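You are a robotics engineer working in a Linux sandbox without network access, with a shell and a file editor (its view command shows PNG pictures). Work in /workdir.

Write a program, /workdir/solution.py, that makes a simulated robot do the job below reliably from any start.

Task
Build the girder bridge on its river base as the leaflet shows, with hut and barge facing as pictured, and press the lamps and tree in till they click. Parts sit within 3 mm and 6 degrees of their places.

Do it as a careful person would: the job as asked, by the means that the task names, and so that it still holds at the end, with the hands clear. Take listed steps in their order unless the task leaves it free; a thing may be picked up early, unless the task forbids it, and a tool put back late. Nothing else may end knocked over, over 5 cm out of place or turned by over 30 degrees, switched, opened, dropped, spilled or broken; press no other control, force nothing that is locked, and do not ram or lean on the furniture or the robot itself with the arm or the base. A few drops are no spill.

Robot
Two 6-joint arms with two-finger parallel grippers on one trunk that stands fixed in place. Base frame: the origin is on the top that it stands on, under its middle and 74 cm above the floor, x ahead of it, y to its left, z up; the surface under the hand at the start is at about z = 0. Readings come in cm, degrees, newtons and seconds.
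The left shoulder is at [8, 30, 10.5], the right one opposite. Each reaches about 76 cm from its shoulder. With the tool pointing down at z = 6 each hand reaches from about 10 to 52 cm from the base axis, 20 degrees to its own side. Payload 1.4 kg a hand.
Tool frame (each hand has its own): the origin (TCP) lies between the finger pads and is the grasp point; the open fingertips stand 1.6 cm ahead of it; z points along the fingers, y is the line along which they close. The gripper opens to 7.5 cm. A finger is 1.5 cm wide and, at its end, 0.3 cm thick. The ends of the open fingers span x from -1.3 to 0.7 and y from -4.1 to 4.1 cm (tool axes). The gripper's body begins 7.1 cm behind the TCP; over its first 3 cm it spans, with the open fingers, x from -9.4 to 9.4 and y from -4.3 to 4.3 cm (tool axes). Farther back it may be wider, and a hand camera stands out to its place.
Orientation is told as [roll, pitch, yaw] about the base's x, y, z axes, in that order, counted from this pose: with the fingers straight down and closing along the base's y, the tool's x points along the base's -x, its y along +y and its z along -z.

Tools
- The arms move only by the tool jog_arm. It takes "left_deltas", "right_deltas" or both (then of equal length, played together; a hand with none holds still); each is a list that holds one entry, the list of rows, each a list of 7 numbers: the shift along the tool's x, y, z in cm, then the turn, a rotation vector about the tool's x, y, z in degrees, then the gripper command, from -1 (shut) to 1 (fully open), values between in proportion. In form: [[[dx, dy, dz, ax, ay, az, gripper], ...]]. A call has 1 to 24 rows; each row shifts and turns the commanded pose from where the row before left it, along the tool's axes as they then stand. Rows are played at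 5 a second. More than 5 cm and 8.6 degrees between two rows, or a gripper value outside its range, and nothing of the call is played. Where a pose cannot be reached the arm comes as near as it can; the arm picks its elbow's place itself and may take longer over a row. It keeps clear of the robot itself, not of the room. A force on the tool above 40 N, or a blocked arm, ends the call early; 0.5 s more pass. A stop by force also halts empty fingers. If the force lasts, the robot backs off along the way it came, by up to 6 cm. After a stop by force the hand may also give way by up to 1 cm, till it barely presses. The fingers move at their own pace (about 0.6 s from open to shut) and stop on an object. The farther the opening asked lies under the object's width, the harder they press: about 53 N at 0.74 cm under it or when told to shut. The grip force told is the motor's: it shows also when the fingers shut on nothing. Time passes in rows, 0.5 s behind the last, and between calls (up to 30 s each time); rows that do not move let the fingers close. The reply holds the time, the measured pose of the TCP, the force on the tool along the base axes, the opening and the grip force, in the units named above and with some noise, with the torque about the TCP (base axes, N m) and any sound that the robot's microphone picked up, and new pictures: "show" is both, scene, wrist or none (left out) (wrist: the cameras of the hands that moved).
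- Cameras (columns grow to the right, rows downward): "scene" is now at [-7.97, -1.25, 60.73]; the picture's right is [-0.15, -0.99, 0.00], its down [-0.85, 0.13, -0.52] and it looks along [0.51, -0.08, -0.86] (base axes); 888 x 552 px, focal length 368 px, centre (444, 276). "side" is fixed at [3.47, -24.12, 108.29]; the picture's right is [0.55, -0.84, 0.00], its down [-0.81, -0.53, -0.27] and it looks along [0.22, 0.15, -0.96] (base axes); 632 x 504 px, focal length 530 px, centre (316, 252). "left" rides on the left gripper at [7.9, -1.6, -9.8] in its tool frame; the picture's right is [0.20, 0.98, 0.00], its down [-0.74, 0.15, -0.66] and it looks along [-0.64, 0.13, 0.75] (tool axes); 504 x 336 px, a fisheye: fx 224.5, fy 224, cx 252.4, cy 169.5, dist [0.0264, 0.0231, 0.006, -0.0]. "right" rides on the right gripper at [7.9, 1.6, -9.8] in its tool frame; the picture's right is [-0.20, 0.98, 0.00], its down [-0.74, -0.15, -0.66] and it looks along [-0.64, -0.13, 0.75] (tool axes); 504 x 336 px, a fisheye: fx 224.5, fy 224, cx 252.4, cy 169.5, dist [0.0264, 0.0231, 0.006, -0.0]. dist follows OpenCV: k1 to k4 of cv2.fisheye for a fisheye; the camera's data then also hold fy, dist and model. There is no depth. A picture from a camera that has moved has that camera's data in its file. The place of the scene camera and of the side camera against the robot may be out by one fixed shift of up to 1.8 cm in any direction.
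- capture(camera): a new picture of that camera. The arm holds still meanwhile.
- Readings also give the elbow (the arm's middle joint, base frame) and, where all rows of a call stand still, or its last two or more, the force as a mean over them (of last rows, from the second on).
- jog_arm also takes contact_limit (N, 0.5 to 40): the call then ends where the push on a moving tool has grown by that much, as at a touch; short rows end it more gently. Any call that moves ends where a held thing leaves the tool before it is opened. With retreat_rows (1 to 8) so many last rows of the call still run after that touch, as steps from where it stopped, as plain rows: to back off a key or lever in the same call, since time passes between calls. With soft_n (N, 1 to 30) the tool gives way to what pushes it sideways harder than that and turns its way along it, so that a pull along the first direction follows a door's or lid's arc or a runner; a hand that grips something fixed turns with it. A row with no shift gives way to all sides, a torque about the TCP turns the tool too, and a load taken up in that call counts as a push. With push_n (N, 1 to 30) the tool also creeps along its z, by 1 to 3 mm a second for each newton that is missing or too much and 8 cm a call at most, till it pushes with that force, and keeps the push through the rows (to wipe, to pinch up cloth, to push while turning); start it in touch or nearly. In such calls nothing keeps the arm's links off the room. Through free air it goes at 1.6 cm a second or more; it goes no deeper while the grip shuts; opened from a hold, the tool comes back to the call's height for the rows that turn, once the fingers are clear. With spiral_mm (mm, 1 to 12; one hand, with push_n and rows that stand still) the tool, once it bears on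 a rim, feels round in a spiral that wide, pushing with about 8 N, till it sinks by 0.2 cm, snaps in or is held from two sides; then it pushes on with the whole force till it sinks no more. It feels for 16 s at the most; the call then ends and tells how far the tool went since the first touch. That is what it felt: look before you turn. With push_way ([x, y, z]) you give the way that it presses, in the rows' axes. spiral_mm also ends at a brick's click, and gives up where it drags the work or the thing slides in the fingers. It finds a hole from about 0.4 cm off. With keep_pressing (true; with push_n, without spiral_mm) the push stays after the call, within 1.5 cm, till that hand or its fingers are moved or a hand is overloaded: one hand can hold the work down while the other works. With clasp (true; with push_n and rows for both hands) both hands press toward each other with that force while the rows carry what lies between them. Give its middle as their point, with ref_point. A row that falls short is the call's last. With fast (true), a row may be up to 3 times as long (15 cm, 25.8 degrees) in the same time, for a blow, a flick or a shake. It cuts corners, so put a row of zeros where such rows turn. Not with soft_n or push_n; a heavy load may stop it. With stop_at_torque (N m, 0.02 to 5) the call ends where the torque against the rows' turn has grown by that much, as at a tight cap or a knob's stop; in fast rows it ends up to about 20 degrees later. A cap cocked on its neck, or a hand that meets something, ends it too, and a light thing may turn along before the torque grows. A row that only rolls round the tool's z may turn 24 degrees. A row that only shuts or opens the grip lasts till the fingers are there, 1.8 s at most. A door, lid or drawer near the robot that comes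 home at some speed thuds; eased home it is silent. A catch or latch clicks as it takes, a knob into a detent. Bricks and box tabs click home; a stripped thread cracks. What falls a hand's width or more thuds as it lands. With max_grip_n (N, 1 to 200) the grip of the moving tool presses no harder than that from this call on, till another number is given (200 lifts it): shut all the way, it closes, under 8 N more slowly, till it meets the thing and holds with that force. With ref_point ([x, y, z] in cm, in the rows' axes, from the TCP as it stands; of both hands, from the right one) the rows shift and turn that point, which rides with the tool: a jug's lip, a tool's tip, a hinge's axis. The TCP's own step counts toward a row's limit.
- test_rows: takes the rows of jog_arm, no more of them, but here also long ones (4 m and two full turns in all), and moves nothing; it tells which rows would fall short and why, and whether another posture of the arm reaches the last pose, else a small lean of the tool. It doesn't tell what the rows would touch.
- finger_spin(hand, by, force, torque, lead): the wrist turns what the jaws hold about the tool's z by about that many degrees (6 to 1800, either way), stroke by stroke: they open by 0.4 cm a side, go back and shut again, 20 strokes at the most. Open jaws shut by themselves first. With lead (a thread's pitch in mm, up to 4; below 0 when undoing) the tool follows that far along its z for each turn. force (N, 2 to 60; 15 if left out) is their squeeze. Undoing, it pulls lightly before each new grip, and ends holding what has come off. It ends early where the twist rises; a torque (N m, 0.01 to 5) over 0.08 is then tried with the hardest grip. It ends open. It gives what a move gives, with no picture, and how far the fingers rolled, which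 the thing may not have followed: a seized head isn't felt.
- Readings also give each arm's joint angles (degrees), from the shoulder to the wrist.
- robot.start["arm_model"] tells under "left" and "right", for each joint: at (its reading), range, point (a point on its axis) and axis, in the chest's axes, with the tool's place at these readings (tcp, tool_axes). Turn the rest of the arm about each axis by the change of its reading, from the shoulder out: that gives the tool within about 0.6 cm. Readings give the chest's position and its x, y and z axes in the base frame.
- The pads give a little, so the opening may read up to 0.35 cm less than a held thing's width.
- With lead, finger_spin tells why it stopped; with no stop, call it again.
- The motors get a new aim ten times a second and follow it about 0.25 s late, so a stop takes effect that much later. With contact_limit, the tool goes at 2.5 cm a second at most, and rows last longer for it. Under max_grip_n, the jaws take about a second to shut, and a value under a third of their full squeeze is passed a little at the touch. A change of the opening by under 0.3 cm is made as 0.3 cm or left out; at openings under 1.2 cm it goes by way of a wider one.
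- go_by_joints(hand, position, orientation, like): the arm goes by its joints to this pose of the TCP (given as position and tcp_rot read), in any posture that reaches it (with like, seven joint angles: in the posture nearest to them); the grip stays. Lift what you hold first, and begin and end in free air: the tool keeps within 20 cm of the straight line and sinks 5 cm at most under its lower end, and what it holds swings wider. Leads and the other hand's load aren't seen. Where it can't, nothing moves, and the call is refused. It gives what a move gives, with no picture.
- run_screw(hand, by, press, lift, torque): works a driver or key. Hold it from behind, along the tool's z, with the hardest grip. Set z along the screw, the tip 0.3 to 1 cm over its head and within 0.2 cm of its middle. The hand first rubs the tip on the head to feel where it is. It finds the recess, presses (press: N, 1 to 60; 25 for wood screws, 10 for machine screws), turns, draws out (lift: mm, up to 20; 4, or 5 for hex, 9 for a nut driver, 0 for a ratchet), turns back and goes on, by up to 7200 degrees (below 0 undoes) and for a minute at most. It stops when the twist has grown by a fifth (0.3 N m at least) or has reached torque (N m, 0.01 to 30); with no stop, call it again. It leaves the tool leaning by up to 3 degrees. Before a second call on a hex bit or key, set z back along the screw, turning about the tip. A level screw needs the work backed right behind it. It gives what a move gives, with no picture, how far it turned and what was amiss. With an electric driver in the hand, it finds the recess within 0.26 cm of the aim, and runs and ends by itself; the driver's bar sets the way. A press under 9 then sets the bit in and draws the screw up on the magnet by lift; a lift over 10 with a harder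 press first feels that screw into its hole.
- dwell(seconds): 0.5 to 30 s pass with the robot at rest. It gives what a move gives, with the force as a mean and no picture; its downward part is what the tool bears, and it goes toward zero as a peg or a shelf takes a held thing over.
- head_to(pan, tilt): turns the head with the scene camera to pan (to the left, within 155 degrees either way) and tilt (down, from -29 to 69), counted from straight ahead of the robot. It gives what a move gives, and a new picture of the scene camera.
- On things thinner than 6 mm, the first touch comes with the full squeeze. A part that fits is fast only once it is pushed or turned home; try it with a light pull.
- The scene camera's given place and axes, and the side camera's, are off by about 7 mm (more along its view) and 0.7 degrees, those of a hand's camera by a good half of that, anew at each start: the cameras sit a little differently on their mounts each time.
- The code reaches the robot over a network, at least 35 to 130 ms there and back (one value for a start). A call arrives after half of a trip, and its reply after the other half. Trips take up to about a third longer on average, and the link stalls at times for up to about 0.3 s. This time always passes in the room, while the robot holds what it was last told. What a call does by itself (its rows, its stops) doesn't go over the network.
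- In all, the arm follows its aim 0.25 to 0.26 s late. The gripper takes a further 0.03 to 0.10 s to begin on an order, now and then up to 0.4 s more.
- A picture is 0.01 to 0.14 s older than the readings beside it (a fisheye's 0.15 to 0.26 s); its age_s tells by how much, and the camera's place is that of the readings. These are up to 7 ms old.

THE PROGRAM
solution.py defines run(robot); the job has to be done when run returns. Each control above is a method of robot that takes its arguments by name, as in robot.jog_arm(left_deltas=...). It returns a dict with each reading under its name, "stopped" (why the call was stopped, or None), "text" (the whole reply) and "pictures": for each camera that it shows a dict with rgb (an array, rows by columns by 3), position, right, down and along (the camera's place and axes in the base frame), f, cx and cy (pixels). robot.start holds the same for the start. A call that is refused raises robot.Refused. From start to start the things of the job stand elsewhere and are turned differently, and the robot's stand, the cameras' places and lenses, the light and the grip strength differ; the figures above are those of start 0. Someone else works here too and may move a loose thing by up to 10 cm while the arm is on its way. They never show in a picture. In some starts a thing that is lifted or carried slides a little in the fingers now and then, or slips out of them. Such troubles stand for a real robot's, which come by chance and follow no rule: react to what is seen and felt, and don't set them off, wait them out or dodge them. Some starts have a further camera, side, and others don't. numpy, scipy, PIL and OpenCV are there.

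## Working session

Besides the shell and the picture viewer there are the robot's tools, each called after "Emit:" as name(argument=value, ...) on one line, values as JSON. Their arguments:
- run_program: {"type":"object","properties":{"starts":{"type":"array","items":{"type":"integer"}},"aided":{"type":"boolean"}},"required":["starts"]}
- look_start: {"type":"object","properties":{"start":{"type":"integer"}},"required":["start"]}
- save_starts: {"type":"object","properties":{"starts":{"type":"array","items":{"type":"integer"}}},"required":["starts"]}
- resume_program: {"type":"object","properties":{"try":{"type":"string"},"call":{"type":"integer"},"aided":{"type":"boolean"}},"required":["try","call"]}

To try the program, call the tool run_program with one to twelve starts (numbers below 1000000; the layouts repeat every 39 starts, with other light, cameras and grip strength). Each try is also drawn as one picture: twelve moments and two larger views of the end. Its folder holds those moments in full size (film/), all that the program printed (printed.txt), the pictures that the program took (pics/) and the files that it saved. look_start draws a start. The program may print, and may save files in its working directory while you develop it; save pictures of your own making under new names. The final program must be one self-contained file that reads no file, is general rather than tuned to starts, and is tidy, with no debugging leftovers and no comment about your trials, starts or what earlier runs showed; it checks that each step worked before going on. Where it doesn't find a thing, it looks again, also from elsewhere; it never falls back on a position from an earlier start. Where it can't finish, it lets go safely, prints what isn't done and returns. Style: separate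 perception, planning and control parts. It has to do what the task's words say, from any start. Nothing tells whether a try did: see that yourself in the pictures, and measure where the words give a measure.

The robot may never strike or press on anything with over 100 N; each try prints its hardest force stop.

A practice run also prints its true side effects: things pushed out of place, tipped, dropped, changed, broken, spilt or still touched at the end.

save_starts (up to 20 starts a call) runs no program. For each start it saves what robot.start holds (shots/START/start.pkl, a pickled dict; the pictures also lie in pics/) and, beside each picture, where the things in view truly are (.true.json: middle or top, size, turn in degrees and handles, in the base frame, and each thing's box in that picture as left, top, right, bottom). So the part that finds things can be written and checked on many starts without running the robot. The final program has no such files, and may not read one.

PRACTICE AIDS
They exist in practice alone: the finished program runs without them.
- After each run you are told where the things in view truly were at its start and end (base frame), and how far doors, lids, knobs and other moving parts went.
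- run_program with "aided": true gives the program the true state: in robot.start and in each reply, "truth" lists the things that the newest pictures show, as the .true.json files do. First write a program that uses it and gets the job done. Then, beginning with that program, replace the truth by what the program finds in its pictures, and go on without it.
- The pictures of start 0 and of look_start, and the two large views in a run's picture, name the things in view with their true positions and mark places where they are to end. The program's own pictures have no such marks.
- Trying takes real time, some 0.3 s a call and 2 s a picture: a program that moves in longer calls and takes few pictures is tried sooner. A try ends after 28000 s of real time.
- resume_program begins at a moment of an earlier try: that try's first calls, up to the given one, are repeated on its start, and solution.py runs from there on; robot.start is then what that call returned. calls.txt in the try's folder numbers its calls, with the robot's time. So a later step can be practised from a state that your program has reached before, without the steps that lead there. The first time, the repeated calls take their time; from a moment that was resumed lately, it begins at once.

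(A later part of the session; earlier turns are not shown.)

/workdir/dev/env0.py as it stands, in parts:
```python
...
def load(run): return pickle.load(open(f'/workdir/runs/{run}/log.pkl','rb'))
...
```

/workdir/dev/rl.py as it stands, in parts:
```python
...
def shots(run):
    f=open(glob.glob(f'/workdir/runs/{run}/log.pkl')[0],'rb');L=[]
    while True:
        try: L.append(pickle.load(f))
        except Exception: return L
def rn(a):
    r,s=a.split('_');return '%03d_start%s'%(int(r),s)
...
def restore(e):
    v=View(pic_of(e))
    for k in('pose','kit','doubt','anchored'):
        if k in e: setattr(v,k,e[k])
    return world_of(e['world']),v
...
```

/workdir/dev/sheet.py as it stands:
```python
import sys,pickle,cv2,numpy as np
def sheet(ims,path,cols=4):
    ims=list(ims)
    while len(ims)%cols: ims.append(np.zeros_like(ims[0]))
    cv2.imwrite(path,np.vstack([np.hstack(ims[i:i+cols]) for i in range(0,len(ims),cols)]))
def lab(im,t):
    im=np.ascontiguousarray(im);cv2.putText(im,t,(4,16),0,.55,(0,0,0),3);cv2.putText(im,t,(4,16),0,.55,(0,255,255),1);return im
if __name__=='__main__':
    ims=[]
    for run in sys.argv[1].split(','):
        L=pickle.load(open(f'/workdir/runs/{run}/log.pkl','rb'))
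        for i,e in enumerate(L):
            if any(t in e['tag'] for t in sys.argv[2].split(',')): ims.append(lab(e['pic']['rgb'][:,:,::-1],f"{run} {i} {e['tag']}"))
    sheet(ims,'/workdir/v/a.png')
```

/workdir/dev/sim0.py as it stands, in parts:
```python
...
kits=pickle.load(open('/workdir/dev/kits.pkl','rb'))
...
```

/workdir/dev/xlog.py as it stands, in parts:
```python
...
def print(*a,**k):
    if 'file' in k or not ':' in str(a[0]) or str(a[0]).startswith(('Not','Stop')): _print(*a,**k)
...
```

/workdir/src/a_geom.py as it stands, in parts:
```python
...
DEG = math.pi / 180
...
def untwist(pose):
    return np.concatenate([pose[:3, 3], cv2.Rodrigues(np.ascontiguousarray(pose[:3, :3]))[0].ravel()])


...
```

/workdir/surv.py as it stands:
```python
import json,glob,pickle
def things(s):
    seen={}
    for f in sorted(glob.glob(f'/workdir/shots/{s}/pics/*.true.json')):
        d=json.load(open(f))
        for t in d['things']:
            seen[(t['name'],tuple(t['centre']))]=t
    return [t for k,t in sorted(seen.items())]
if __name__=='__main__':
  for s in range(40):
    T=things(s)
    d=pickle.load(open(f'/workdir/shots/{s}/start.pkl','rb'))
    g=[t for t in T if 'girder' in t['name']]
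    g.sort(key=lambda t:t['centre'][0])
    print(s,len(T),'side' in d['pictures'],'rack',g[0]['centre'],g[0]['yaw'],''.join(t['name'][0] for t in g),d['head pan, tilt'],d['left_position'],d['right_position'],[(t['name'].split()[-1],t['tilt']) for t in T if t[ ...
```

View /workdir/v/a.png

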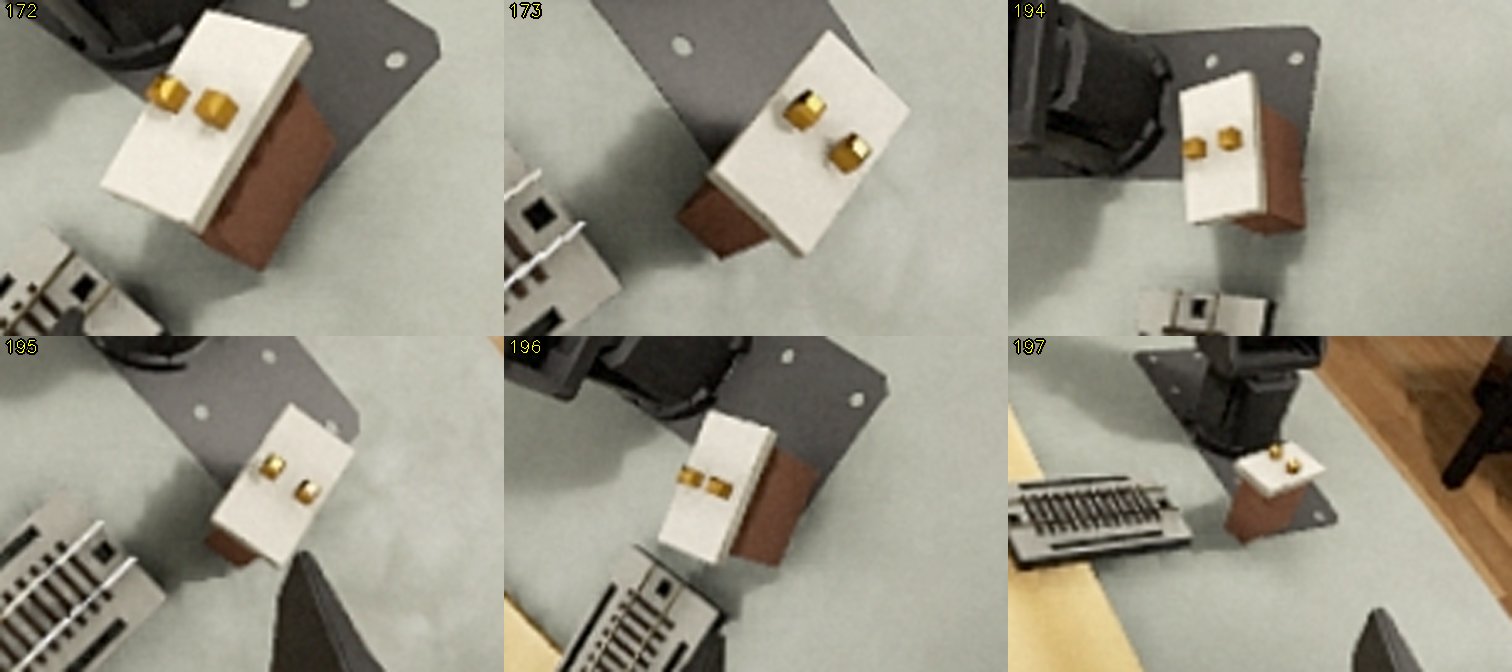

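```bash
cd /workdir/dev && f(){ sed -n $2p ../runs/010_start$1/log.txt | grep -v "fit land\|picture" | sed 's/stops so far: [0-9]*, the hardest at [0-9]* N//; s/the left tool went since the first touch://' | cut -c1-130 | uniq; echo; }; f 13 1795,1860 | grep -v "fit lamp"; f 13 2066,2112 | grep -v "fit lamp"; f 13 3005,3030| grep -v "fit lamp"
```

```text
PLAN left lamp lamp [-10.9  25.5   4.7] t1 2.1 l(t1 w1.4) l(t0 w1.4) t=1122
   1125.8 l 0 miss  F [-0. -0. -1.] gap 2.8
   1127.7 l 6 fast miss [-0.29 -0.31 -0.7 ] F [-1. -0. -1.] gap 2.8
   1130.4 l 9 fast miss [-0.32 -0.02  0.95] F [ 0. -0.  0.] gap 2.8
   1133.6 l 10 miss [-0.05 -1.14  1.15] F [-0.  0.  1.] gap 2.8
   1135.0 l 0 miss  F [0. 0. 1.] gap 1.25
   1137.6 l 8 miss [-0.07  0.68 -0.62] F [-0. -0. -1.] gap 1.25
   1142.3 l 19 fast miss [-0.3  -0.78  0.36] F [ 4. -1.  1.] gap 1.25
   1144.7 l 7 fast miss [-0.9  -0.12  0.77] F [1. 0. 0.] gap 1.25
   1146.3 l 4 miss [-0.85  0.68 -0.2 ] F [-1. -1.  1.] gap 1.25
   1147.5 l 1 miss [ 0.07 -0.79 -0.44] F [-0.  0.  0.] gap 1.25
  misfit [ 0.46 11.75 11.76] [ 0.46 -0.45 11.75] [-0.14 -0.12 -0.  ]
   1149.6 l 4 miss [-0.7   1.26  0.22] F [ 0. -0.  1.] gap 1.25
   1166.8 l 0 push_n spiral_mm push_way miss  F [-2. -1.  9.] gap 1.25 NOTE  [0.02, 0.04, 0.0]
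  misfit [0.23 0.8  0.82] [0.23 0.16 0.81] [-0.23  0.21  0.  ]
   1168.5 l 3 miss [-0.64 -0.22 -5.81] F [-1.  0. -2.] gap 1.25
   1169.9 l 2 miss [ 2.47 -0.81  1.17] F [ 1. -0. -1.] gap 1.25
  misfit [ 3.73 12.16 12.22] [ 3.73 -1.63 12.19] [ 0.79 -0.39  0.  ]
   1171.3 l 1 miss [-2.   -0.29  0.04] F [ 1. -0.  0.] gap 1.25
  misfit [ 0.67 12.35 12.37] [-0.67  0.63 12.36] [-0.3  -0.18  0.  ]
   1173.3 l 4 miss [-1.8   0.73  0.92] F [1. 0. 1.] gap 1.25
   1190.6 l 0 push_n spiral_mm push_way miss  F [-1. -1.  9.] gap 1.25 NOTE  [0.02, 0.04, 0.0]

  misfit [1.64 6.59 6.64] [0.24 1.64 6.62] [0.36 0.74 0.  ]
   1348.2 l 2 miss [-1.1  -0.16 -4.02] F [-1.  1. -1.] gap 1.25
   1349.5 l 2 miss [-0.07 -0.43 -0.53] F [-3. -0. -1.] gap 1.25
  misfit [ 2.73 11.53 11.56] [-0.94 -2.73 11.55] [ 0.09 -0.39  0.  ]
   1350.9 l 1 miss [-1.21  0.18  0.58] F [-1.  0.  0.] gap 1.25
  misfit [ 0.3  12.9  12.91] [ 0.16  0.3  12.9 ] [-0.1   0.08 -0.  ]
   1352.9 l 4 miss [-2.65  1.23  2.75] F [ 1. -1. 10.] gap 1.25
   1362.7 l 0 push_n spiral_mm push_way miss  F [-1. -1. 10.] gap 1.25 NOTE  [0.16, -0.01, -0.73] heard: snap stopped in row 10 (l
  misfit [ 0.19 -0.02  0.03] [0.01 0.19 0.  ] [-0.28  0.66 -0.  ]
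   1364.6 l 4 miss [-3.69 -1.49 -7.43] F [  3.   0. -12.] gap 1.25
   1366.2 l 3 miss [-5.81 -2.77 -2.21] F [  3.  -1. -14.] gap 1.25
  misfit [3.74 9.57 9.73] [-3.73 -1.73  9.65] [-1.63 -1.73 -0.  ]
   1367.9 l 1 miss [6.31 3.73 7.58] F [ 1. -0. -2.] gap 1.25 NOTE heard: pop
  misfit [ 9.13 19.56 19.74] [ 9.13  3.1  19.65] [ 1.2   2.17 -0.  ]
   1369.6 l 3 miss [-0.85  2.67  0.77] F [ 2. -1.  0.] gap 1.25

  misfit [ 2.33 10.04 10.12] [-2.33 -1.73 10.08] [-0.45 -1.05 -0.  ]
   2065.9 l 1 miss [-2.09  0.06 -2.38] F [ 1. -1. -0.] gap 1.23
  misfit [1.4  9.77 9.81] [-1.4  -0.48  9.79] [-0.09 -0.65 -0.  ]
   2067.2 l 1 miss [-0.52  0.94 -0.03] F [ 2. -2. -0.] gap 1.23
  misfit [ 0.82 11.97 11.99] [ 0.82  0.3  11.98] [0.02 0.3  0.  ]
   2069.2 l 4 miss [-0.25  1.19  2.04] F [-1.  1. -0.] gap 1.23
   2084.8 l 0 push_n spiral_mm push_way miss  F [-2. -0.  9.] gap 1.23 NOTE  [0.0, -0.01, -0.1] heard: snap stopped in row 10 (lef
  misfit [0.71 1.56 1.62] [0.57 0.71 1.59] [-0.01  0.86  0.  ]
   2086.5 l 3 miss [-3.06 -0.18 -8.93] F [ -0.   3. -10.] gap 1.23
   2088.1 l 3 miss [-5.43  0.21 -4.84] F [  4.  -2. -13.] gap 1.23
```

```bash
cd /workdir/dev && cat t23.py sim0.py env.py; grep -n "PLAN" ../runs/010_start21/log.txt | head -14 | cut -c1-200;  grep -n "PLAN" ../runs/010_start5/log.txt | head -14 | tail -8| cut -c1-200
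```

```text
from sim0 import *
def trial(w,s):
    out=[];t0=time.process_time()
    for seat in SEATS:
      for attempt in range(4):
        t=time.time();L=w.loose(seat.kind)
        if not L: p=part_(seat.kind,seat.pose,.05);p.seat=seat;w.parts.append(p);break
        T=plan_transfer(w,seat,L,());n=[]
        if T is None:
            C=plan_clearing(w,[p.centre for p in L]+[seat.pose[:3,3]],L,())
            if C and attempt<3: out.append('clear '+C.part.kind.name);C.part.pose=C.chain[-1].rest;continue
            out.append('FAIL %s %s'%(seat.name,L[0].centre));L[0].pose,L[0].seat=seat.pose,seat;break
        for a,b in zip(T.chain[::2],T.chain[1::2]):
            if a.in_air or b.in_air: continue
            arm=a.arm;T.part.pose=a.rest
            for o in w.arms:
                if o is not arm: o.joints=np.radians([75*o.side,-10,80,70,0,0])
            p=plan_path(w,arm,arm.joints_for(shift(*a.away)@a.tool),a.gap);n.append(p is not None and len(p))
            arm.joints=arm.joints_for(shift(z=seat.kind.lift)@a.tool);arm.load=T.part;arm.hold=inverse(a.grasp)
            p=plan_path(w,arm,arm.joints_for(shift(z=seat.kind.lift)@b.tool),a.width);n.append(p is not None and len(p))
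            arm.load=None;arm.joints=arm.joints_for(shift(*b.away)@b.tool)
        if T.cost>8 or not all(n): out.append('%s:%.0f/%d%s%s'%(''.join(x[0] for x in seat.name.split()),T.cost,len(T.chain)//2,'*'*any(x.in_air for x in T.chain),'' if all(n) else ' NOPATH%s'%n))
        T.part.pose,T.part.seat,T.part.slack=seat.pose,seat,.05
        break
    print(s,-w.stand[:2,3].round(),'cpu %.0f'%(time.process_time()-t0),*out,flush=True)
if __name__=='__main__':
  for s in map(int,sys.argv[1:]): trial(truth_world(s),s)
  print([t for t in TILT if abs(t[2]-t[3])>3])
"""offline worlds from truth"""
from env import *
import surv
kits=pickle.load(open('/workdir/dev/kits.pkl','rb'))
NAME={'pier footing':FOOTING,'stone abutment':ABUTMENT,'brick pier':PIER,'track deck':DECK,'straight girder':STRAIGHT,'bowed girder':BOWED,'lineside hut':HUT}
MOUNTS={'left':twist([7.864,-1.629,-9.799,-0.599,-0.488,1.304]),'right':twist([7.875,1.64,-9.734,-0.515,-0.633,1.69])}
TILT=[]
def part_(k,P,s):
    p=Part(k,P);p.sure=True;p.slack=s;return p
def truth_world(s):
    S=inverse(kits[s]['K']);w=World([Arm(h,MOUNTS[h]) for h in HANDS]);w.stand=S;w.wary=False
    for a in w.arms: a.stand=S;a.joints=np.radians([75*a.side,-10,80,70,0,0])
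    for t in surv.things(s):
        k=NAME.get(t['name'])
        if k is None or 'girder' in t['name']: continue
        c=apply(S,t['centre']);r=min(k.rests,key=lambda r:abs(math.acos(np.clip(r[2,2],-1,1))-t['tilt']*DEG))
        P=turn(2,t['yaw']*DEG)@r;P[:3,3]+=c-apply(P,k.shape.centre);P=k.settled(P);P=k.settled(shift(*(c-apply(P,k.shape.centre)))@P);TILT.append((s,k.name,t['tilt'],round(math.acos(np.clip(P[2,2],-1,1))/DEG)));w.parts.append(part_(k,P,.2))
    for k,P in zip((STRAIGHT,BOWED,STRAIGHT,STRAIGHT,BOWED,STRAIGHT),RACK_SLOTS): w.parts.append(part_(k,P,.1))
    for P in HOLDER_HOLES[:2]: w.parts.append(part_(LAMP,P,.1))
    return w
def describe(ch):
    return ' '.join('%s%s(t%.0f w%.1f)'%(s.arm.hand[0],'*' if s.in_air else '',math.degrees(math.acos(-s.tool[2,2]*.999999)),s.width) for s in ch if s)
import sys,glob;sys.path[:0]=['/workdir/dev','/workdir']
for f in sorted(glob.glob('/workdir/src/*.py')): exec(compile(open(f).read(),f,'exec'))
import pickle,time,kin0
from sheet import sheet,lab
np.set_printoptions(precision=3,suppress=True,linewidth=200,legacy='1.25')
def load(run): return pickle.load(open(f'/workdir/runs/{run}/log.pkl','rb'))
def wire(im,v,bodies,z=1,col=(0,255,255),off=(0,0)):
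    for S,P in bodies:
        E=apply(P,S.edges[:,:1]+(S.edges[:,1:]-S.edges[:,:1])*np.linspace(0,1,6)[:,None]);ok=((E-v.eye)@v.pose[:3,2]>.5).all(1)
        cv2.polylines(im,list(np.round(((v.project(E[ok])-off+.5)*z-.5)*16).astype(np.int32)),False,col,1,cv2.LINE_AA,4)
    return im
245:PLAN left footing footing [ -0.5 -44.5   1.7] t10 1.4 r(t2 w3.0) r(t10 w3.0) t=327
275:PLAN left footing footing [-13.3 -32.    2.1] t0 1.4 r(t10 w3.0) r(t10 w3.0) t=355
305:PLAN left footing footing [ -6.  -36.8   2.1] t0 1.4 r(t10 w3.0) r(t10 w3.0) t=393
367:PLAN right footing footing [ -0.5 -44.4   1.8] t10 1.6 r(t15 w5.6) r(t10 w5.6) t=422
397:PLAN right footing footing [ -0.7 -44.6   1.8] t9 3.0 r(t9 w3.0) r(t0 w3.0) t=454
422:PLAN right footing footing [ -0.7 -44.6   1.7] t10 3.9 r(t2 w3.0) r(t10 w3.0) t=472
477:PLAN left abutment abutment [ 18.4 -30.1   4.4] t0 2.0 r(t30 w5.6) r(t30 w5.6) t=501
497:PLAN left abutment abutment [ 18.4 -30.1   4.3] t0 4.6 r(t40 w5.6) r(t40 w5.6) t=519
572:PLAN right abutment abutment [-14.2 -50.5   2.5] t86 11.2 r(t16 w5.6) r(t70 w5.6) r(t10 w4.4) r(t10 w4.4) t=558
637:PLAN right abutment abutment [  0.9 -33.6   5.2] t0 0.5 r(t10 w5.6) r(t10 w5.6) t=617
662:PLAN right abutment abutment [  0.9 -33.3   5.3] t0 1.6 r(t20 w4.4) r(t20 w4.4) t=639
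687:PLAN right abutment abutment [  0.8 -33.5   5.2] t0 2.1 r(t0 w4.4) r(t0 w4.4) t=664
712:PLAN right abutment abutment [  0.8 -33.5   5.3] t0 2.3 r(t10 w5.6) r(t10 w5.6) t=689
737:PLAN right abutment abutment [  0.8 -33.3   5.3] t0 2.3 r(t20 w4.4) r(t20 w4.4) t=708
636:PLAN right pier pier [-24.6 -44.4   1.2] t83 9.2 r(t13 w5.0) r(t13 w5.0) l(t33 w5.0) l(t50 w5.0) t=506
662:PLAN right pier pier [-24.6 -44.3   1.3] t82 9.2 r(t18 w5.0) r(t17 w5.0) l(t53 w5.0) l(t30 w5.0) t=538
682:PLAN right pier pier [-24.5 -44.3   1.2] t83 9.6 l(t23 w5.0) l(t23 w5.0) l(t33 w5.0) l(t50 w5.0) t=556
708:PLAN right pier pier [-24.5 -44.3   1.3] t83 9.7 r(t3 w4.2) r(t3 w4.2) l(t33 w5.0) l(t50 w5.0) t=588
729:PLAN right pier pier [-24.5 -44.3   1.2] t83 11.9 l(t13 w5.0) l(t13 w5.0) l(t33 w5.0) l(t50 w5.0) t=615
750:PLAN right pier pier [-24.6 -44.4   1.2] t83 10.9 r(t27 w4.2) r(t27 w4.2) l(t53 w5.0) l(t30 w5.0) t=645
775:PLAN right pier pier [-24.6 -44.3   1.3] t82 11.7 r(t18 w5.0) r(t17 w5.0) l(t53 w5.0) l(t30 w5.0) t=673
813:PLAN right pier pier [-24.9 -45.    5.9] t85 8.9 held r(t16 w5.1) l(t53 w5.0) l(t30 w5.0) t=692
```

```bash
cd /workdir/dev && (python t23.py $(seq 0 19) > /tmp/p1.txt 2>&1 &) ; (python t23.py $(seq 20 38) > /tmp/p2.txt 2>&1 &) ; sed -n 1255,1470p ../runs/010_start21/log.txt | grep -v "fit \|  picture" | cut -c1-210 | head -60; python rl.py 10_21:177,178p,180p,184p,188p,195p
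```

```text
   1022.4 r 4 miss [-1.26 -0.1   1.35] F [-1. -4. -0.] gap 2.05
   1023.8 r 0 miss  F [2. 3. 1.] gap 0.59
   1026.4 r 8 miss [-0.18  0.28  1.15] F [-2. -4. -1.] gap 0.59
   1030.5 r 15 fast miss [-0.38  2.32 -0.04] F [-1.  1. -1.] gap 0.59
   1033.0 r 8 fast miss [-0.79 -0.7   0.33] F [1. 1. 2.] gap 0.59
  SETBACK the straight girder is not clearly seen in the hand
   1034.6 r 0 miss  F [1. 1. 1.] gap 0.59
PLAN rear left straight girder straight girder [-18.4  11.2  31.9] t50 18.9 held r*(t69 w0.8) l*(t73 w0.7) l(t80 w0.7) t=1035
   1041.9 r 7 fast miss [-0.65  0.69  0.4 ] F [1. 0. 1.] gap 0.59
  SETBACK the straight girder is not clearly seen in the hand
   1043.3 r 0 miss  F [ 1. -0.  1.] gap 0.59
PLAN rear left straight girder straight girder [-4.   4.5 35.1] t58 18.9 held r*(t70 w0.8) l*(t65 w0.7) l(t80 w0.7) t=1043
   1051.1 r 8 fast miss [0.95 0.38 1.8 ] F [-0. -0.  1.] gap 0.59
   1053.0 l 0 miss  F [ 0.  0. -0.] gap 2.36
   1056.6 l 14 fast miss [ 0.46  0.7  -0.88] F [1. 2. 0.] gap 2.36
   1061.0 l 17 fast miss [-1.02  0.41  0.66] F [1. 1. 1.] gap 2.36
   1063.9 l 8 miss [-1.46 -0.12  0.18] F [0. 1. 1.] gap 2.36
  SETBACK the straight girder is not where it was
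   1066.5 l 6 miss [ 0.99 -0.49  0.66] F [ 0. -1.  0.] gap 2.36
   1067.5 r 0 miss  F [-0. -0. -0.] gap 0.59
PLAN rear left straight girder straight girder [-8.6 18.5 31.4] t52 18.9 held r*(t62 w0.8) l*(t63 w0.7) l(t80 w0.7) t=1068
   1076.5 l 9 fast miss [ 0.45 -0.92  0.51] F [-1. -1. -3.] gap 2.36
   1081.7 l 21 fast miss [-2.43 -0.59 -0.34] F [0. 1. 1.] gap 2.36
   1083.5 r 4 fast miss [ 1.12 -0.15  1.98] F [-2. -1. -2.] gap 0.59
   1090.0 l 25 fast miss [1.39 0.94 0.27] F [1. 1. 2.] gap 2.36
   1092.0 l 5 fast miss [0.53 0.84 0.38] F [0. 0. 1.] gap 2.36
   1094.8 l 8 miss [-0.47 -0.43  0.37] F [0. 1. 1.] gap 2.36
  SETBACK the straight girder is not where it was
   1097.3 l 6 miss [ 1.42 -0.38  0.55] F [ 0. -1. -1.] gap 2.36
   1098.3 r 0 miss  F [-0.  0. -1.] gap 0.59
PLAN rear left straight girder straight girder [-11.2  16.4  29.9] t41 18.9 held r*(t82 w0.8) l*(t58 w0.7) l(t80 w0.7) t=1098
   1105.3 l 4 fast miss [ 0.53 -0.58 -0.45] F [-0.  0. -0.] gap 2.36
   1111.9 l 25 fast miss [-1.74  0.43 -0.88] F [-0.  1.  0.] gap 2.36
   1114.7 r 9 fast miss [-1.37 -0.09 -1.51] F [-0.  0.  1.] gap 0.59
   1120.6 l 24 fast miss [ 1.97  1.25 -0.05] F [-0. -1.  1.] gap 2.36
   1122.8 l 6 fast miss [-1.14  0.47 -0.54] F [-0.  1. -0.] gap 2.36
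  SETBACK the straight girder is not where it was
   1124.3 l 1 miss [-0.05 -1.12  0.46] F [-0.  1. -1.] gap 2.36
   1125.2 r 0 miss  F [-0. -0.  0.] gap 0.59
PLAN rear left straight girder straight girder [-5.2 21.7 26.9] t64 18.9 held r*(t74 w0.8) l*(t76 w0.7) l(t80 w0.7) t=1125
   1132.4 l 7 fast miss [ 1.38 -0.44  0.65] F [ 0. -0.  1.] gap 2.36
   1138.5 l 23 fast miss [-2.15 -1.07  0.49] F [0. 2. 1.] gap 2.36
   1141.7 r 11 fast miss [-0.92  1.53 -1.41] F [ 0. -0. -2.] gap 0.59
   1148.5 l 23 fast miss [ 0.46  1.47 -0.06] F [-1. -0.  1.] gap 2.36
   1152.8 l 17 fast miss [-0.15  0.04 -1.31] F [-0.  0. -1.] gap 2.36
  SETBACK the straight girder is not where it was
   1154.3 l 1 miss [0.01 0.09 0.1 ] F [-0.  0. -1.] gap 2.36
   1155.3 r 0 miss  F [ 0.  0. -1.] gap 0.59
PLAN rear left straight girder straight girder [-15.9  14.8  36.3] t65 18.9 held r*(t62 w0.8) l*(t63 w0.7) l(t80 w0.7) t=1155
   1165.9 l 23 fast miss [12.44  8.55 17.96] F [-1.  1.  1.] gap 2.36
   1167.9 l 45 fast miss [ -27.   -139.     45.01] F [-0.  2.  1.] gap 2.36 NOTE left hand out of reach, approached as far as the arm can: row 7 (row 7: joint 4 at its end (1 is at the shoulder); short by 0.3 c
  SETBACK out of reach
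   1168.9 r 0 miss  F [ 0.  0. -0.] gap 0.59
PLAN rear left straight girder straight girder [-16.   14.8  36.3] t65 18.9 held r*(t64 w0.8) l*(t64 w0.7) l(t80 w0.7) t=1169
   1174.8 l 18 fast miss [ 23.36 281.71 -83.39] F [ 1. -1.  0.] gap 2.36 NOTE left hand out of reach, approached as far as the arm can: row 2 (row 2: joint 4 at its end (1 is at the shoulder); short by 0.8 cm a
  SETBACK out of reach
   1175.8 r 0 miss  F [ 0.  0. -0.] gap 0.59
```

View /workdir/v/a.png

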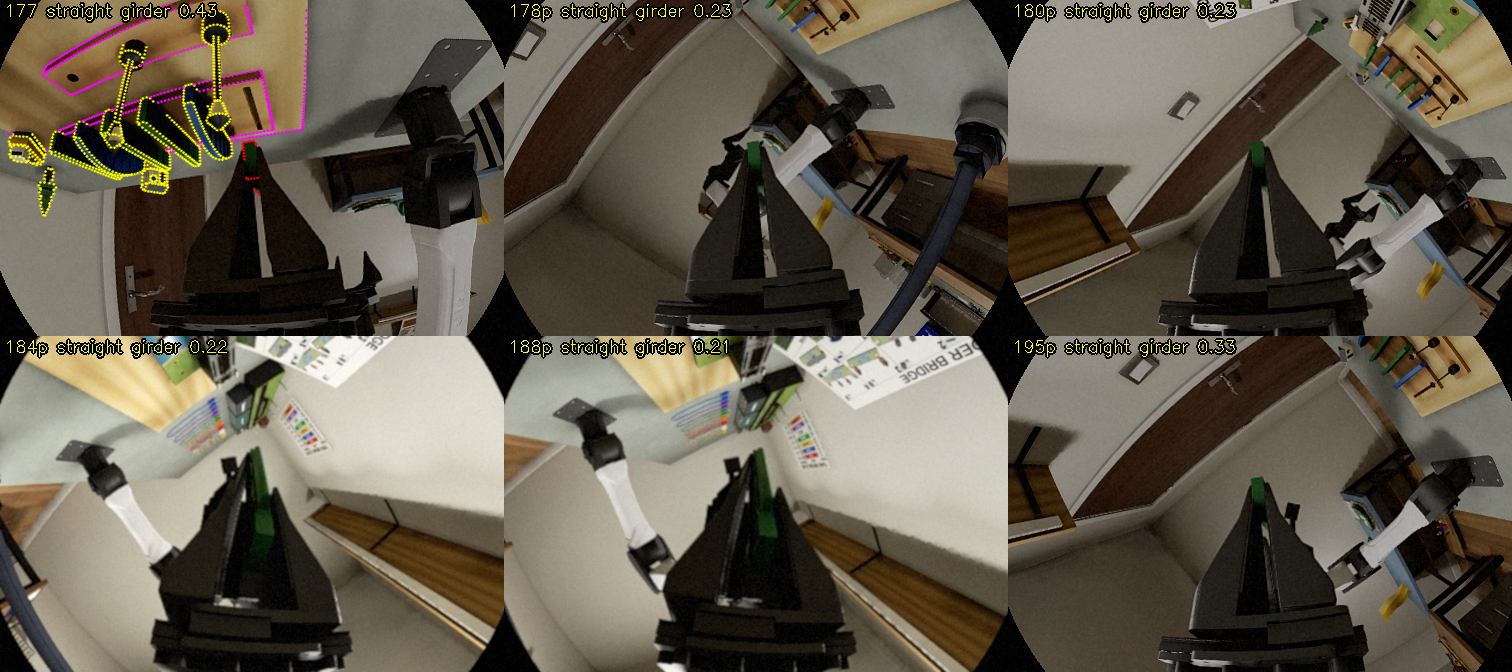

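```bash
cd /workdir/dev && grep "out of reach," ../runs/010_start21/log.txt | sed 's/F \[.*arm can://' | head -9 | cut -c1-220; cat > t42.py <<'E'
from rl import *
L=shots(rn('10_21'))
for i in range(193,202):
    w,v=restore(L[i]);print(i,(w.arms[0].joints/DEG).round(1))
d=pickle.load(open('/workdir/shots/0/start.pkl','rb'));print([j['range'] for j in d['arm_model']['left']['joints']] if 'joints' in d['arm_model']['left'] else d['arm_model']['left'])
E
python t42.py | cut -c1-600; grep -h " fast miss" ../runs/010_start*/log.txt | sed 's/.*miss \[//; s/\].*//' | awk '{d=sqrt($1*$1+$2*$2+$3*$3); print d}' | sort -n | awk '{a[NR]=$1} END{print NR,a[int(NR*.5)],a[int(NR*.75)],a[int(NR*.85)],a[int(NR*.87)]}'
```

```text
   1167.9 l 45 fast miss [ -27.   -139.     45.01]  row 7 (row 7: joint 4 at its end (1 is at the shoulder); short by 0.3 cm and 3.0 degrees)
   1174.8 l 18 fast miss [ 23.36 281.71 -83.39]  row 2 (row 2: joint 4 at its end (1 is at the shoulder); short by 0.8 cm and 2.0 degrees)
   1182.0 l 14 fast miss [ 52.69 213.42  65.66]  row 2 (row 2: joint 4 at its end (1 is at the shoulder); short by 0.9 cm and 3.0 degrees)
   1190.2 l 15 fast miss [ 64.04 234.31   7.98]  row 2 (row 2: joint 4 at its end (1 is at the shoulder); short by 0.8 cm and 3.0 degrees)
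   1198.1 l 15 fast miss [ 73.21 225.88  11.21]  row 2 (row 2: joint 4 at its end (1 is at the shoulder); short by 0.8 cm and 3.0 degrees)
   1205.5 l 15 fast miss [ 32.87 210.06  36.43]  row 2 (row 2: joint 4 at its end (1 is at the shoulder); short by 0.8 cm and 3.0 degrees)
   1212.8 l 18 fast miss [-13.74 251.7  -85.25]  row 2 (row 2: joint 4 at its end (1 is at the shoulder); short by 0.8 cm and 2.0 degrees)
   1219.6 l 14 fast miss [ 83.65 229.37  -3.93]  row 2 (row 2: joint 4 at its end (1 is at the shoulder); short by 0.9 cm and 3.0 degrees)
   1222.6 l 13 fast miss [148.06 211.92   1.18]  row 1 (row 1: joint 4 at its end (1 is at the shoulder); short by 0.3 cm and 1.0 degrees)
193 [85.3 11.7 70.2 70.1 -0.   0.3]
194 [-60.2 -45.2 107.6  38.6   0.6  61. ]
195 [-60.3 -45.2 107.6  38.6   0.6  61. ]
196 [-125.3  -32.4  113.2  151.    -5.5  155.8]
197 [-126.5  -32.7  113.3  150.8   -4.6  154.4]
198 [-126.2  -33.   114.1  150.    -4.6  154.1]
199 [-126.3  -33.4  114.3  149.8   -4.4  153.5]
200 [-127.9  -34.   114.9  149.1   -3.6  152.1]
201 [-127.2  -34.3  115.3  148.7   -3.7  151.9]
{'at': [0.25, 24.57, 0.0, 75.83, 79.26, 89.82, 0.39], 'range': [[-148.0, 173.0], [-88.0, 118.0], [0.0, 0.0], [2.0, 175.0], [-88.0, 88.0], [2.0, 178.0], [-118.0, 118.0]], 'point': [[6.0, 30.0, -4.09], [8.0, 29.99, 0.0], [8.0, 29.99, 0.0], [18.98, 29.94, 24.01], [44.16, 29.83, 25.5], [48.15, 29.81, 18.12], [44.22, 29.82, 14.57]], 'axis': [[0.0, 0.0, -1.0], [0.0044, 1.0, 0.0], [0.0, 0.0, 0.0], [0.0044, 1.0, 0.0], [0.0044, 1.0, 0.0], [1.0, -0.0044, 0.0061], [-0.0061, 0.0031, 1.0]], 'slides': [False, False, False, False, False, False, False], 'tcp': [39.9, 29.77, 1.44], 'tool_axes': [[-1.0, -0.0023
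1173 2.02158 3.03875 4.47726 5.30663
```

```bash
sleep 100; cat /tmp/p1.txt /tmp/p2.txt | cut -c1-250
```

```text
0 [42. -5.] cpu 37 rp:8/1 rrsg:21/2* frsg:21/2 rmbg:5/1 NOPATH[2, False] fmbg:2/1 NOPATH[3, False]
1 [42.  5.] cpu 28 rrsg:20/2*
2 [42. 35.] cpu 16 rlsg:18/2 rrsg:8/1 frsg:15/2
3 [37. 30.] cpu 13
20 [42. -5.] cpu 36 rrsg:21/2* frsg:21/2 rmbg:5/1 NOPATH[2, False] fmbg:2/1 NOPATH[3, False]
21 [ 42. -10.] cpu 48 ra:13/3 rrsg:28/3* frsg:21/2*
22 [42. 25.] cpu 13 rf:8/2
23 [42. 25.] cpu 15 ra:8/2 h:15/2 NOPATH[3, False, 3, 3]
```

```bash
cd /workdir/dev && cat t39.py ev_fit.py ds.py; cat /tmp/p1.txt /tmp/p2.txt | cut -c1-200; ls
```

```text
from ev_fit import *
P=dict(norm=0,floor=25,rel=.05,beta=0,gf=60,off=30)
def _compare(self, view, expected, tangent, coarseness):
        width = expected.shape[1]
        half = self.REACH + (width + 1) // 2
        across = (np.arange(2 * half) - half + 0.5) * self.step
        lines = self.pixels[:, None] + across[:, None] * self.normal[:, None]
        sideways = np.array([-1.0, 0, 1.0])[:, None, None, None] * coarseness * tangent[:, None]
        colours = view.sample((lines + sideways).reshape(-1, 2 * half, 2), 0.55 * math.sqrt(coarseness ** 2 - 1)).reshape(3, -1, 2 * half, 3).mean(axis=0)
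        if P['norm']: colours=(130+P['off'])*np.log(np.maximum(colours,0)+P['off'])
        steps = np.diff(colours @ View.OPPONENT.T, axis=1)
        taper = np.hanning(width + 4)[2:-2].astype(np.float32)
        windows = np.lib.stride_tricks.sliding_window_view
        product = np.einsum("nocw,nwc->no", windows(steps, width, axis=1), expected * taper[:, None])
        seen = windows(np.sum(steps ** 2, axis=2), width, axis=1) @ taper
        wanted = (np.sum(expected ** 2, axis=2) @ taper)[:, None]
        m=np.maximum(product / np.sqrt(wanted * (seen + P['floor'] + P['rel'] * wanted)), 0) ** 2
        if P['beta']:
            g=np.pad(self.SMOOTH[0],2);a=np.sum((windows(steps,width,axis=1)@(g*taper))**2,axis=2)/((g*g)@taper)/(seen+P['gf'])
            m=m+P['beta']*np.maximum(a**P.get('pw',1)-m,0)
        return m
Edges._compare=_compare
for a in sys.argv[1:]: P.update(eval('dict(%s)'%a));evaluate(a)
from rl import *
import env,multiprocessing as mp
D=pickle.load(open('/tmp/ds.pkl','rb'))
def one(n):
    d=D[n];w,v=restore(d['e']);p=w.parts[d['part']];k=p.kind;B=w.bodies([p]);g=np.random.default_rng(n);env.RANDOM=np.random.default_rng(n);a=w.arms[HANDS.index(d['e']['hand'])];T=d['pose'];C=shift(*apply(T,k.shape.centre))
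    if d['mode'] in('held','insert'): S=carried(doubt_of((.3,.05,.3),(1,7,1)),a.tool@shift(*FINGERTIP),T)
    else: S=carried(doubt_of((.4,.4,.12),(1.5,1.5,5)),C,T)
    err=lambda P,T:distance(apply(k.nearest_twin(P,T),k.shape.points),apply(T,k.shape.points)).max()
    F=[fit_part(k,T@twist(g.multivariate_normal(np.zeros(6),S)*.8),S,v,B) for _ in range(3)]
    f0=fit_part(k,T,S/9,v,B);bad=[]
    for _ in range(2):
        x=g.normal(size=6);G=T@twist(np.linalg.cholesky(S)@unit(x)*9);f=fit_part(k,G,S/2,v,B)
        if err(f.pose,T)>.8: bad.append(f.quality)
    return k.name,d['mode'],f0.quality,err(f0.pose,T),[err(f.pose,f0.pose) for f in F],bad,d['name']
def evaluate(label,verbose=0):
    with mp.Pool(2) as P: R=P.map(one,range(len(D)))
    q=np.array([r[2] for r in R]);b=np.array([x for r in R for x in r[5]]);E=np.array([r[4] for r in R]);th=np.percentile(q,3)
    print(label,'good q',np.percentile(q,[1,3,10,50]).round(2),'bad q',np.percentile(b,[50,90,99]).round(2),'false pass %.3f'%np.mean(b>th),'ratio',np.percentile([x/r[2] for r in R for x in r[5]],[50,90]).round(2),'err>.2/.5: %.3f %.3f'%((E>.2).mean(),(E>.5).mean()),'med %.3f'%np.median(E),flush=True)
    if verbose:
        for k in KINDS:
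            m=np.array([r[0]==k.name for r in R])
            if m.any(): print('  ',k.name[:8],np.percentile(q[m],[0,10,50]).round(2),np.percentile([x for r in R if r[0]==k.name for x in r[5]],[50,95]).round(2),'%.2f %.2f'%((E[m]>.2).mean(),(E[m]>.5).mean()))
    return R
if __name__=='__main__': t=time.time();evaluate('now',1);print(time.time()-t)
"""dataset of close views"""
from rl import *
D=[]
for r in sys.argv[1:]:
    cnt={}
    for i,e in enumerate(shots(rn(r))):
        f=[x for x in e['fits'] if x[0] in KN]
        if not f or 'world' not in e: continue
        f=max(f,key=lambda x:x[2]);w=world_of(e['world']);a=w.arms[HANDS.index(e['hand'])]
        p=min([q for q in w.parts if q.kind.name==f[0]],key=lambda q:distance(q.pose[:3,3],f[1][:3,3]))
        mode='held' if a.load is p else 'other' if w.holder(p) else 'seated' if any(distance(s.pose[:3,3],f[1][:3,3])<.6 for s in SEATS) else 'rest'
        if mode=='held' and any(distance(s.pose[:3,3],f[1][:3,3])<2.6 for s in SEATS if s.kind is p.kind): mode='insert'
        key=f[0],mode;cnt[key]=cnt.get(key,0)+1
        if cnt[key]>5 or f[2]<.17 or distance(p.centre,apply(f[1],p.kind.shape.centre))>.6 or angle_between(p.kind.nearest_twin(p.pose,f[1]),f[1])>6*DEG: continue
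        D.append(dict(e=e,name=f'{r}:{i}',mode=mode,part=w.parts.index(p),pose=f[1],q=f[2]))
pickle.dump(D,open('/tmp/ds.pkl','wb'));print(len(D))
for k in KINDS: print(k.name[:8],*['%s %s'%(m,np.percentile(q,[0,20,50]).round(2)) for m in('rest','held','insert','seated','other') if (q:=[d['q'] for d in D if d['mode']==m and d['e']['world']['parts'][d['part']][0]==k.name])])
0 [42. -5.] cpu 37 rp:8/1 rrsg:21/2* frsg:21/2 rmbg:5/1 NOPATH[2, False] fmbg:2/1 NOPATH[3, False]
1 [42.  5.] cpu 28 rrsg:20/2*
2 [42. 35.] cpu 16 rlsg:18/2 rrsg:8/1 frsg:15/2
3 [37. 30.] cpu 13
4 [ 42. -10.] cpu 42 rrsg:28/3* frsg:21/2*
5 [42. 25.] cpu 15 rp:9/2
20 [42. -5.] cpu 36 rrsg:21/2* frsg:21/2 rmbg:5/1 NOPATH[2, False] fmbg:2/1 NOPATH[3, False]
21 [ 42. -10.] cpu 48 ra:13/3 rrsg:28/3* frsg:21/2*
22 [42. 25.] cpu 13 rf:8/2
23 [42. 25.] cpu 15 ra:8/2 h:15/2 NOPATH[3, False, 3, 3]
24 [42. -0.] cpu 36 rd:11/2 NOPATH[3, False, 2, 3] rrsg:21/2* frsg:21/2* rmbg:3/1 NOPATH[3, False]
ba.py
cal.pkl
cal2.pkl
cam0.py
cams.pkl
crops.py
crops2.py
ds.py
ed.py
env.py
env0.py
ev.py
ev_fit.py
ex0.py
kin0.py
kits.pkl
mk.sh
mock.py
mock0.py
old_geom.py
old_view.py
pm.py
rl.py
run1.py
run2.py
run3.py
self.pkl
sheet.py
show.py
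sim0.py
t1.py
t10.py
t11.py
t12.py
t13.py
t14.py
t15.py
t16.py
t17.py
t18.py
t19.py
t2.py
t20.py
t21.py
t22.py
t23.py
t24.py
t25.py
t26.py
t27.py
t28.py
t29.py
t3.py
t30.py
t31.py
t32.py
t33.py
t34.py
t35.py
t36.py
t37.py
t38.py
t39.py
t4.py
t40.py
t41.py
t42.py
t5.py
t6.py
t7.py
t8.py
t9.py
x1.py
x2.py
x3.py
xlog.py
```

```bash
pkill -f t23.py; cd /workdir/dev && cat > t43.py <<'E'
from sim0 import *
d={}
for s in range(39):
    K=kits[s]['K'];d.setdefault((round(K[0,3]),round(K[1,3]),round(untwist(K)[5]/DEG)),[]).append(s)
for k in sorted(d): print(k,d[k])
E
python t43.py
```

```text
(37, 30, 0) [3, 17]
(37, 40, 0) [19]
(42, -15, 0) [14, 18, 35, 36]
(42, -10, 0) [4, 9, 21, 31]
(42, -5, 0) [0, 20, 25, 34, 37, 38]
(42, 0, 0) [6, 24, 32]
(42, 5, 0) [1, 7, 10, 11, 12, 15]
(42, 15, 0) [8, 13]
(42, 25, 0) [5, 16, 22, 23, 26, 27, 28, 29, 30, 33]
(42, 35, 0) [2]
```

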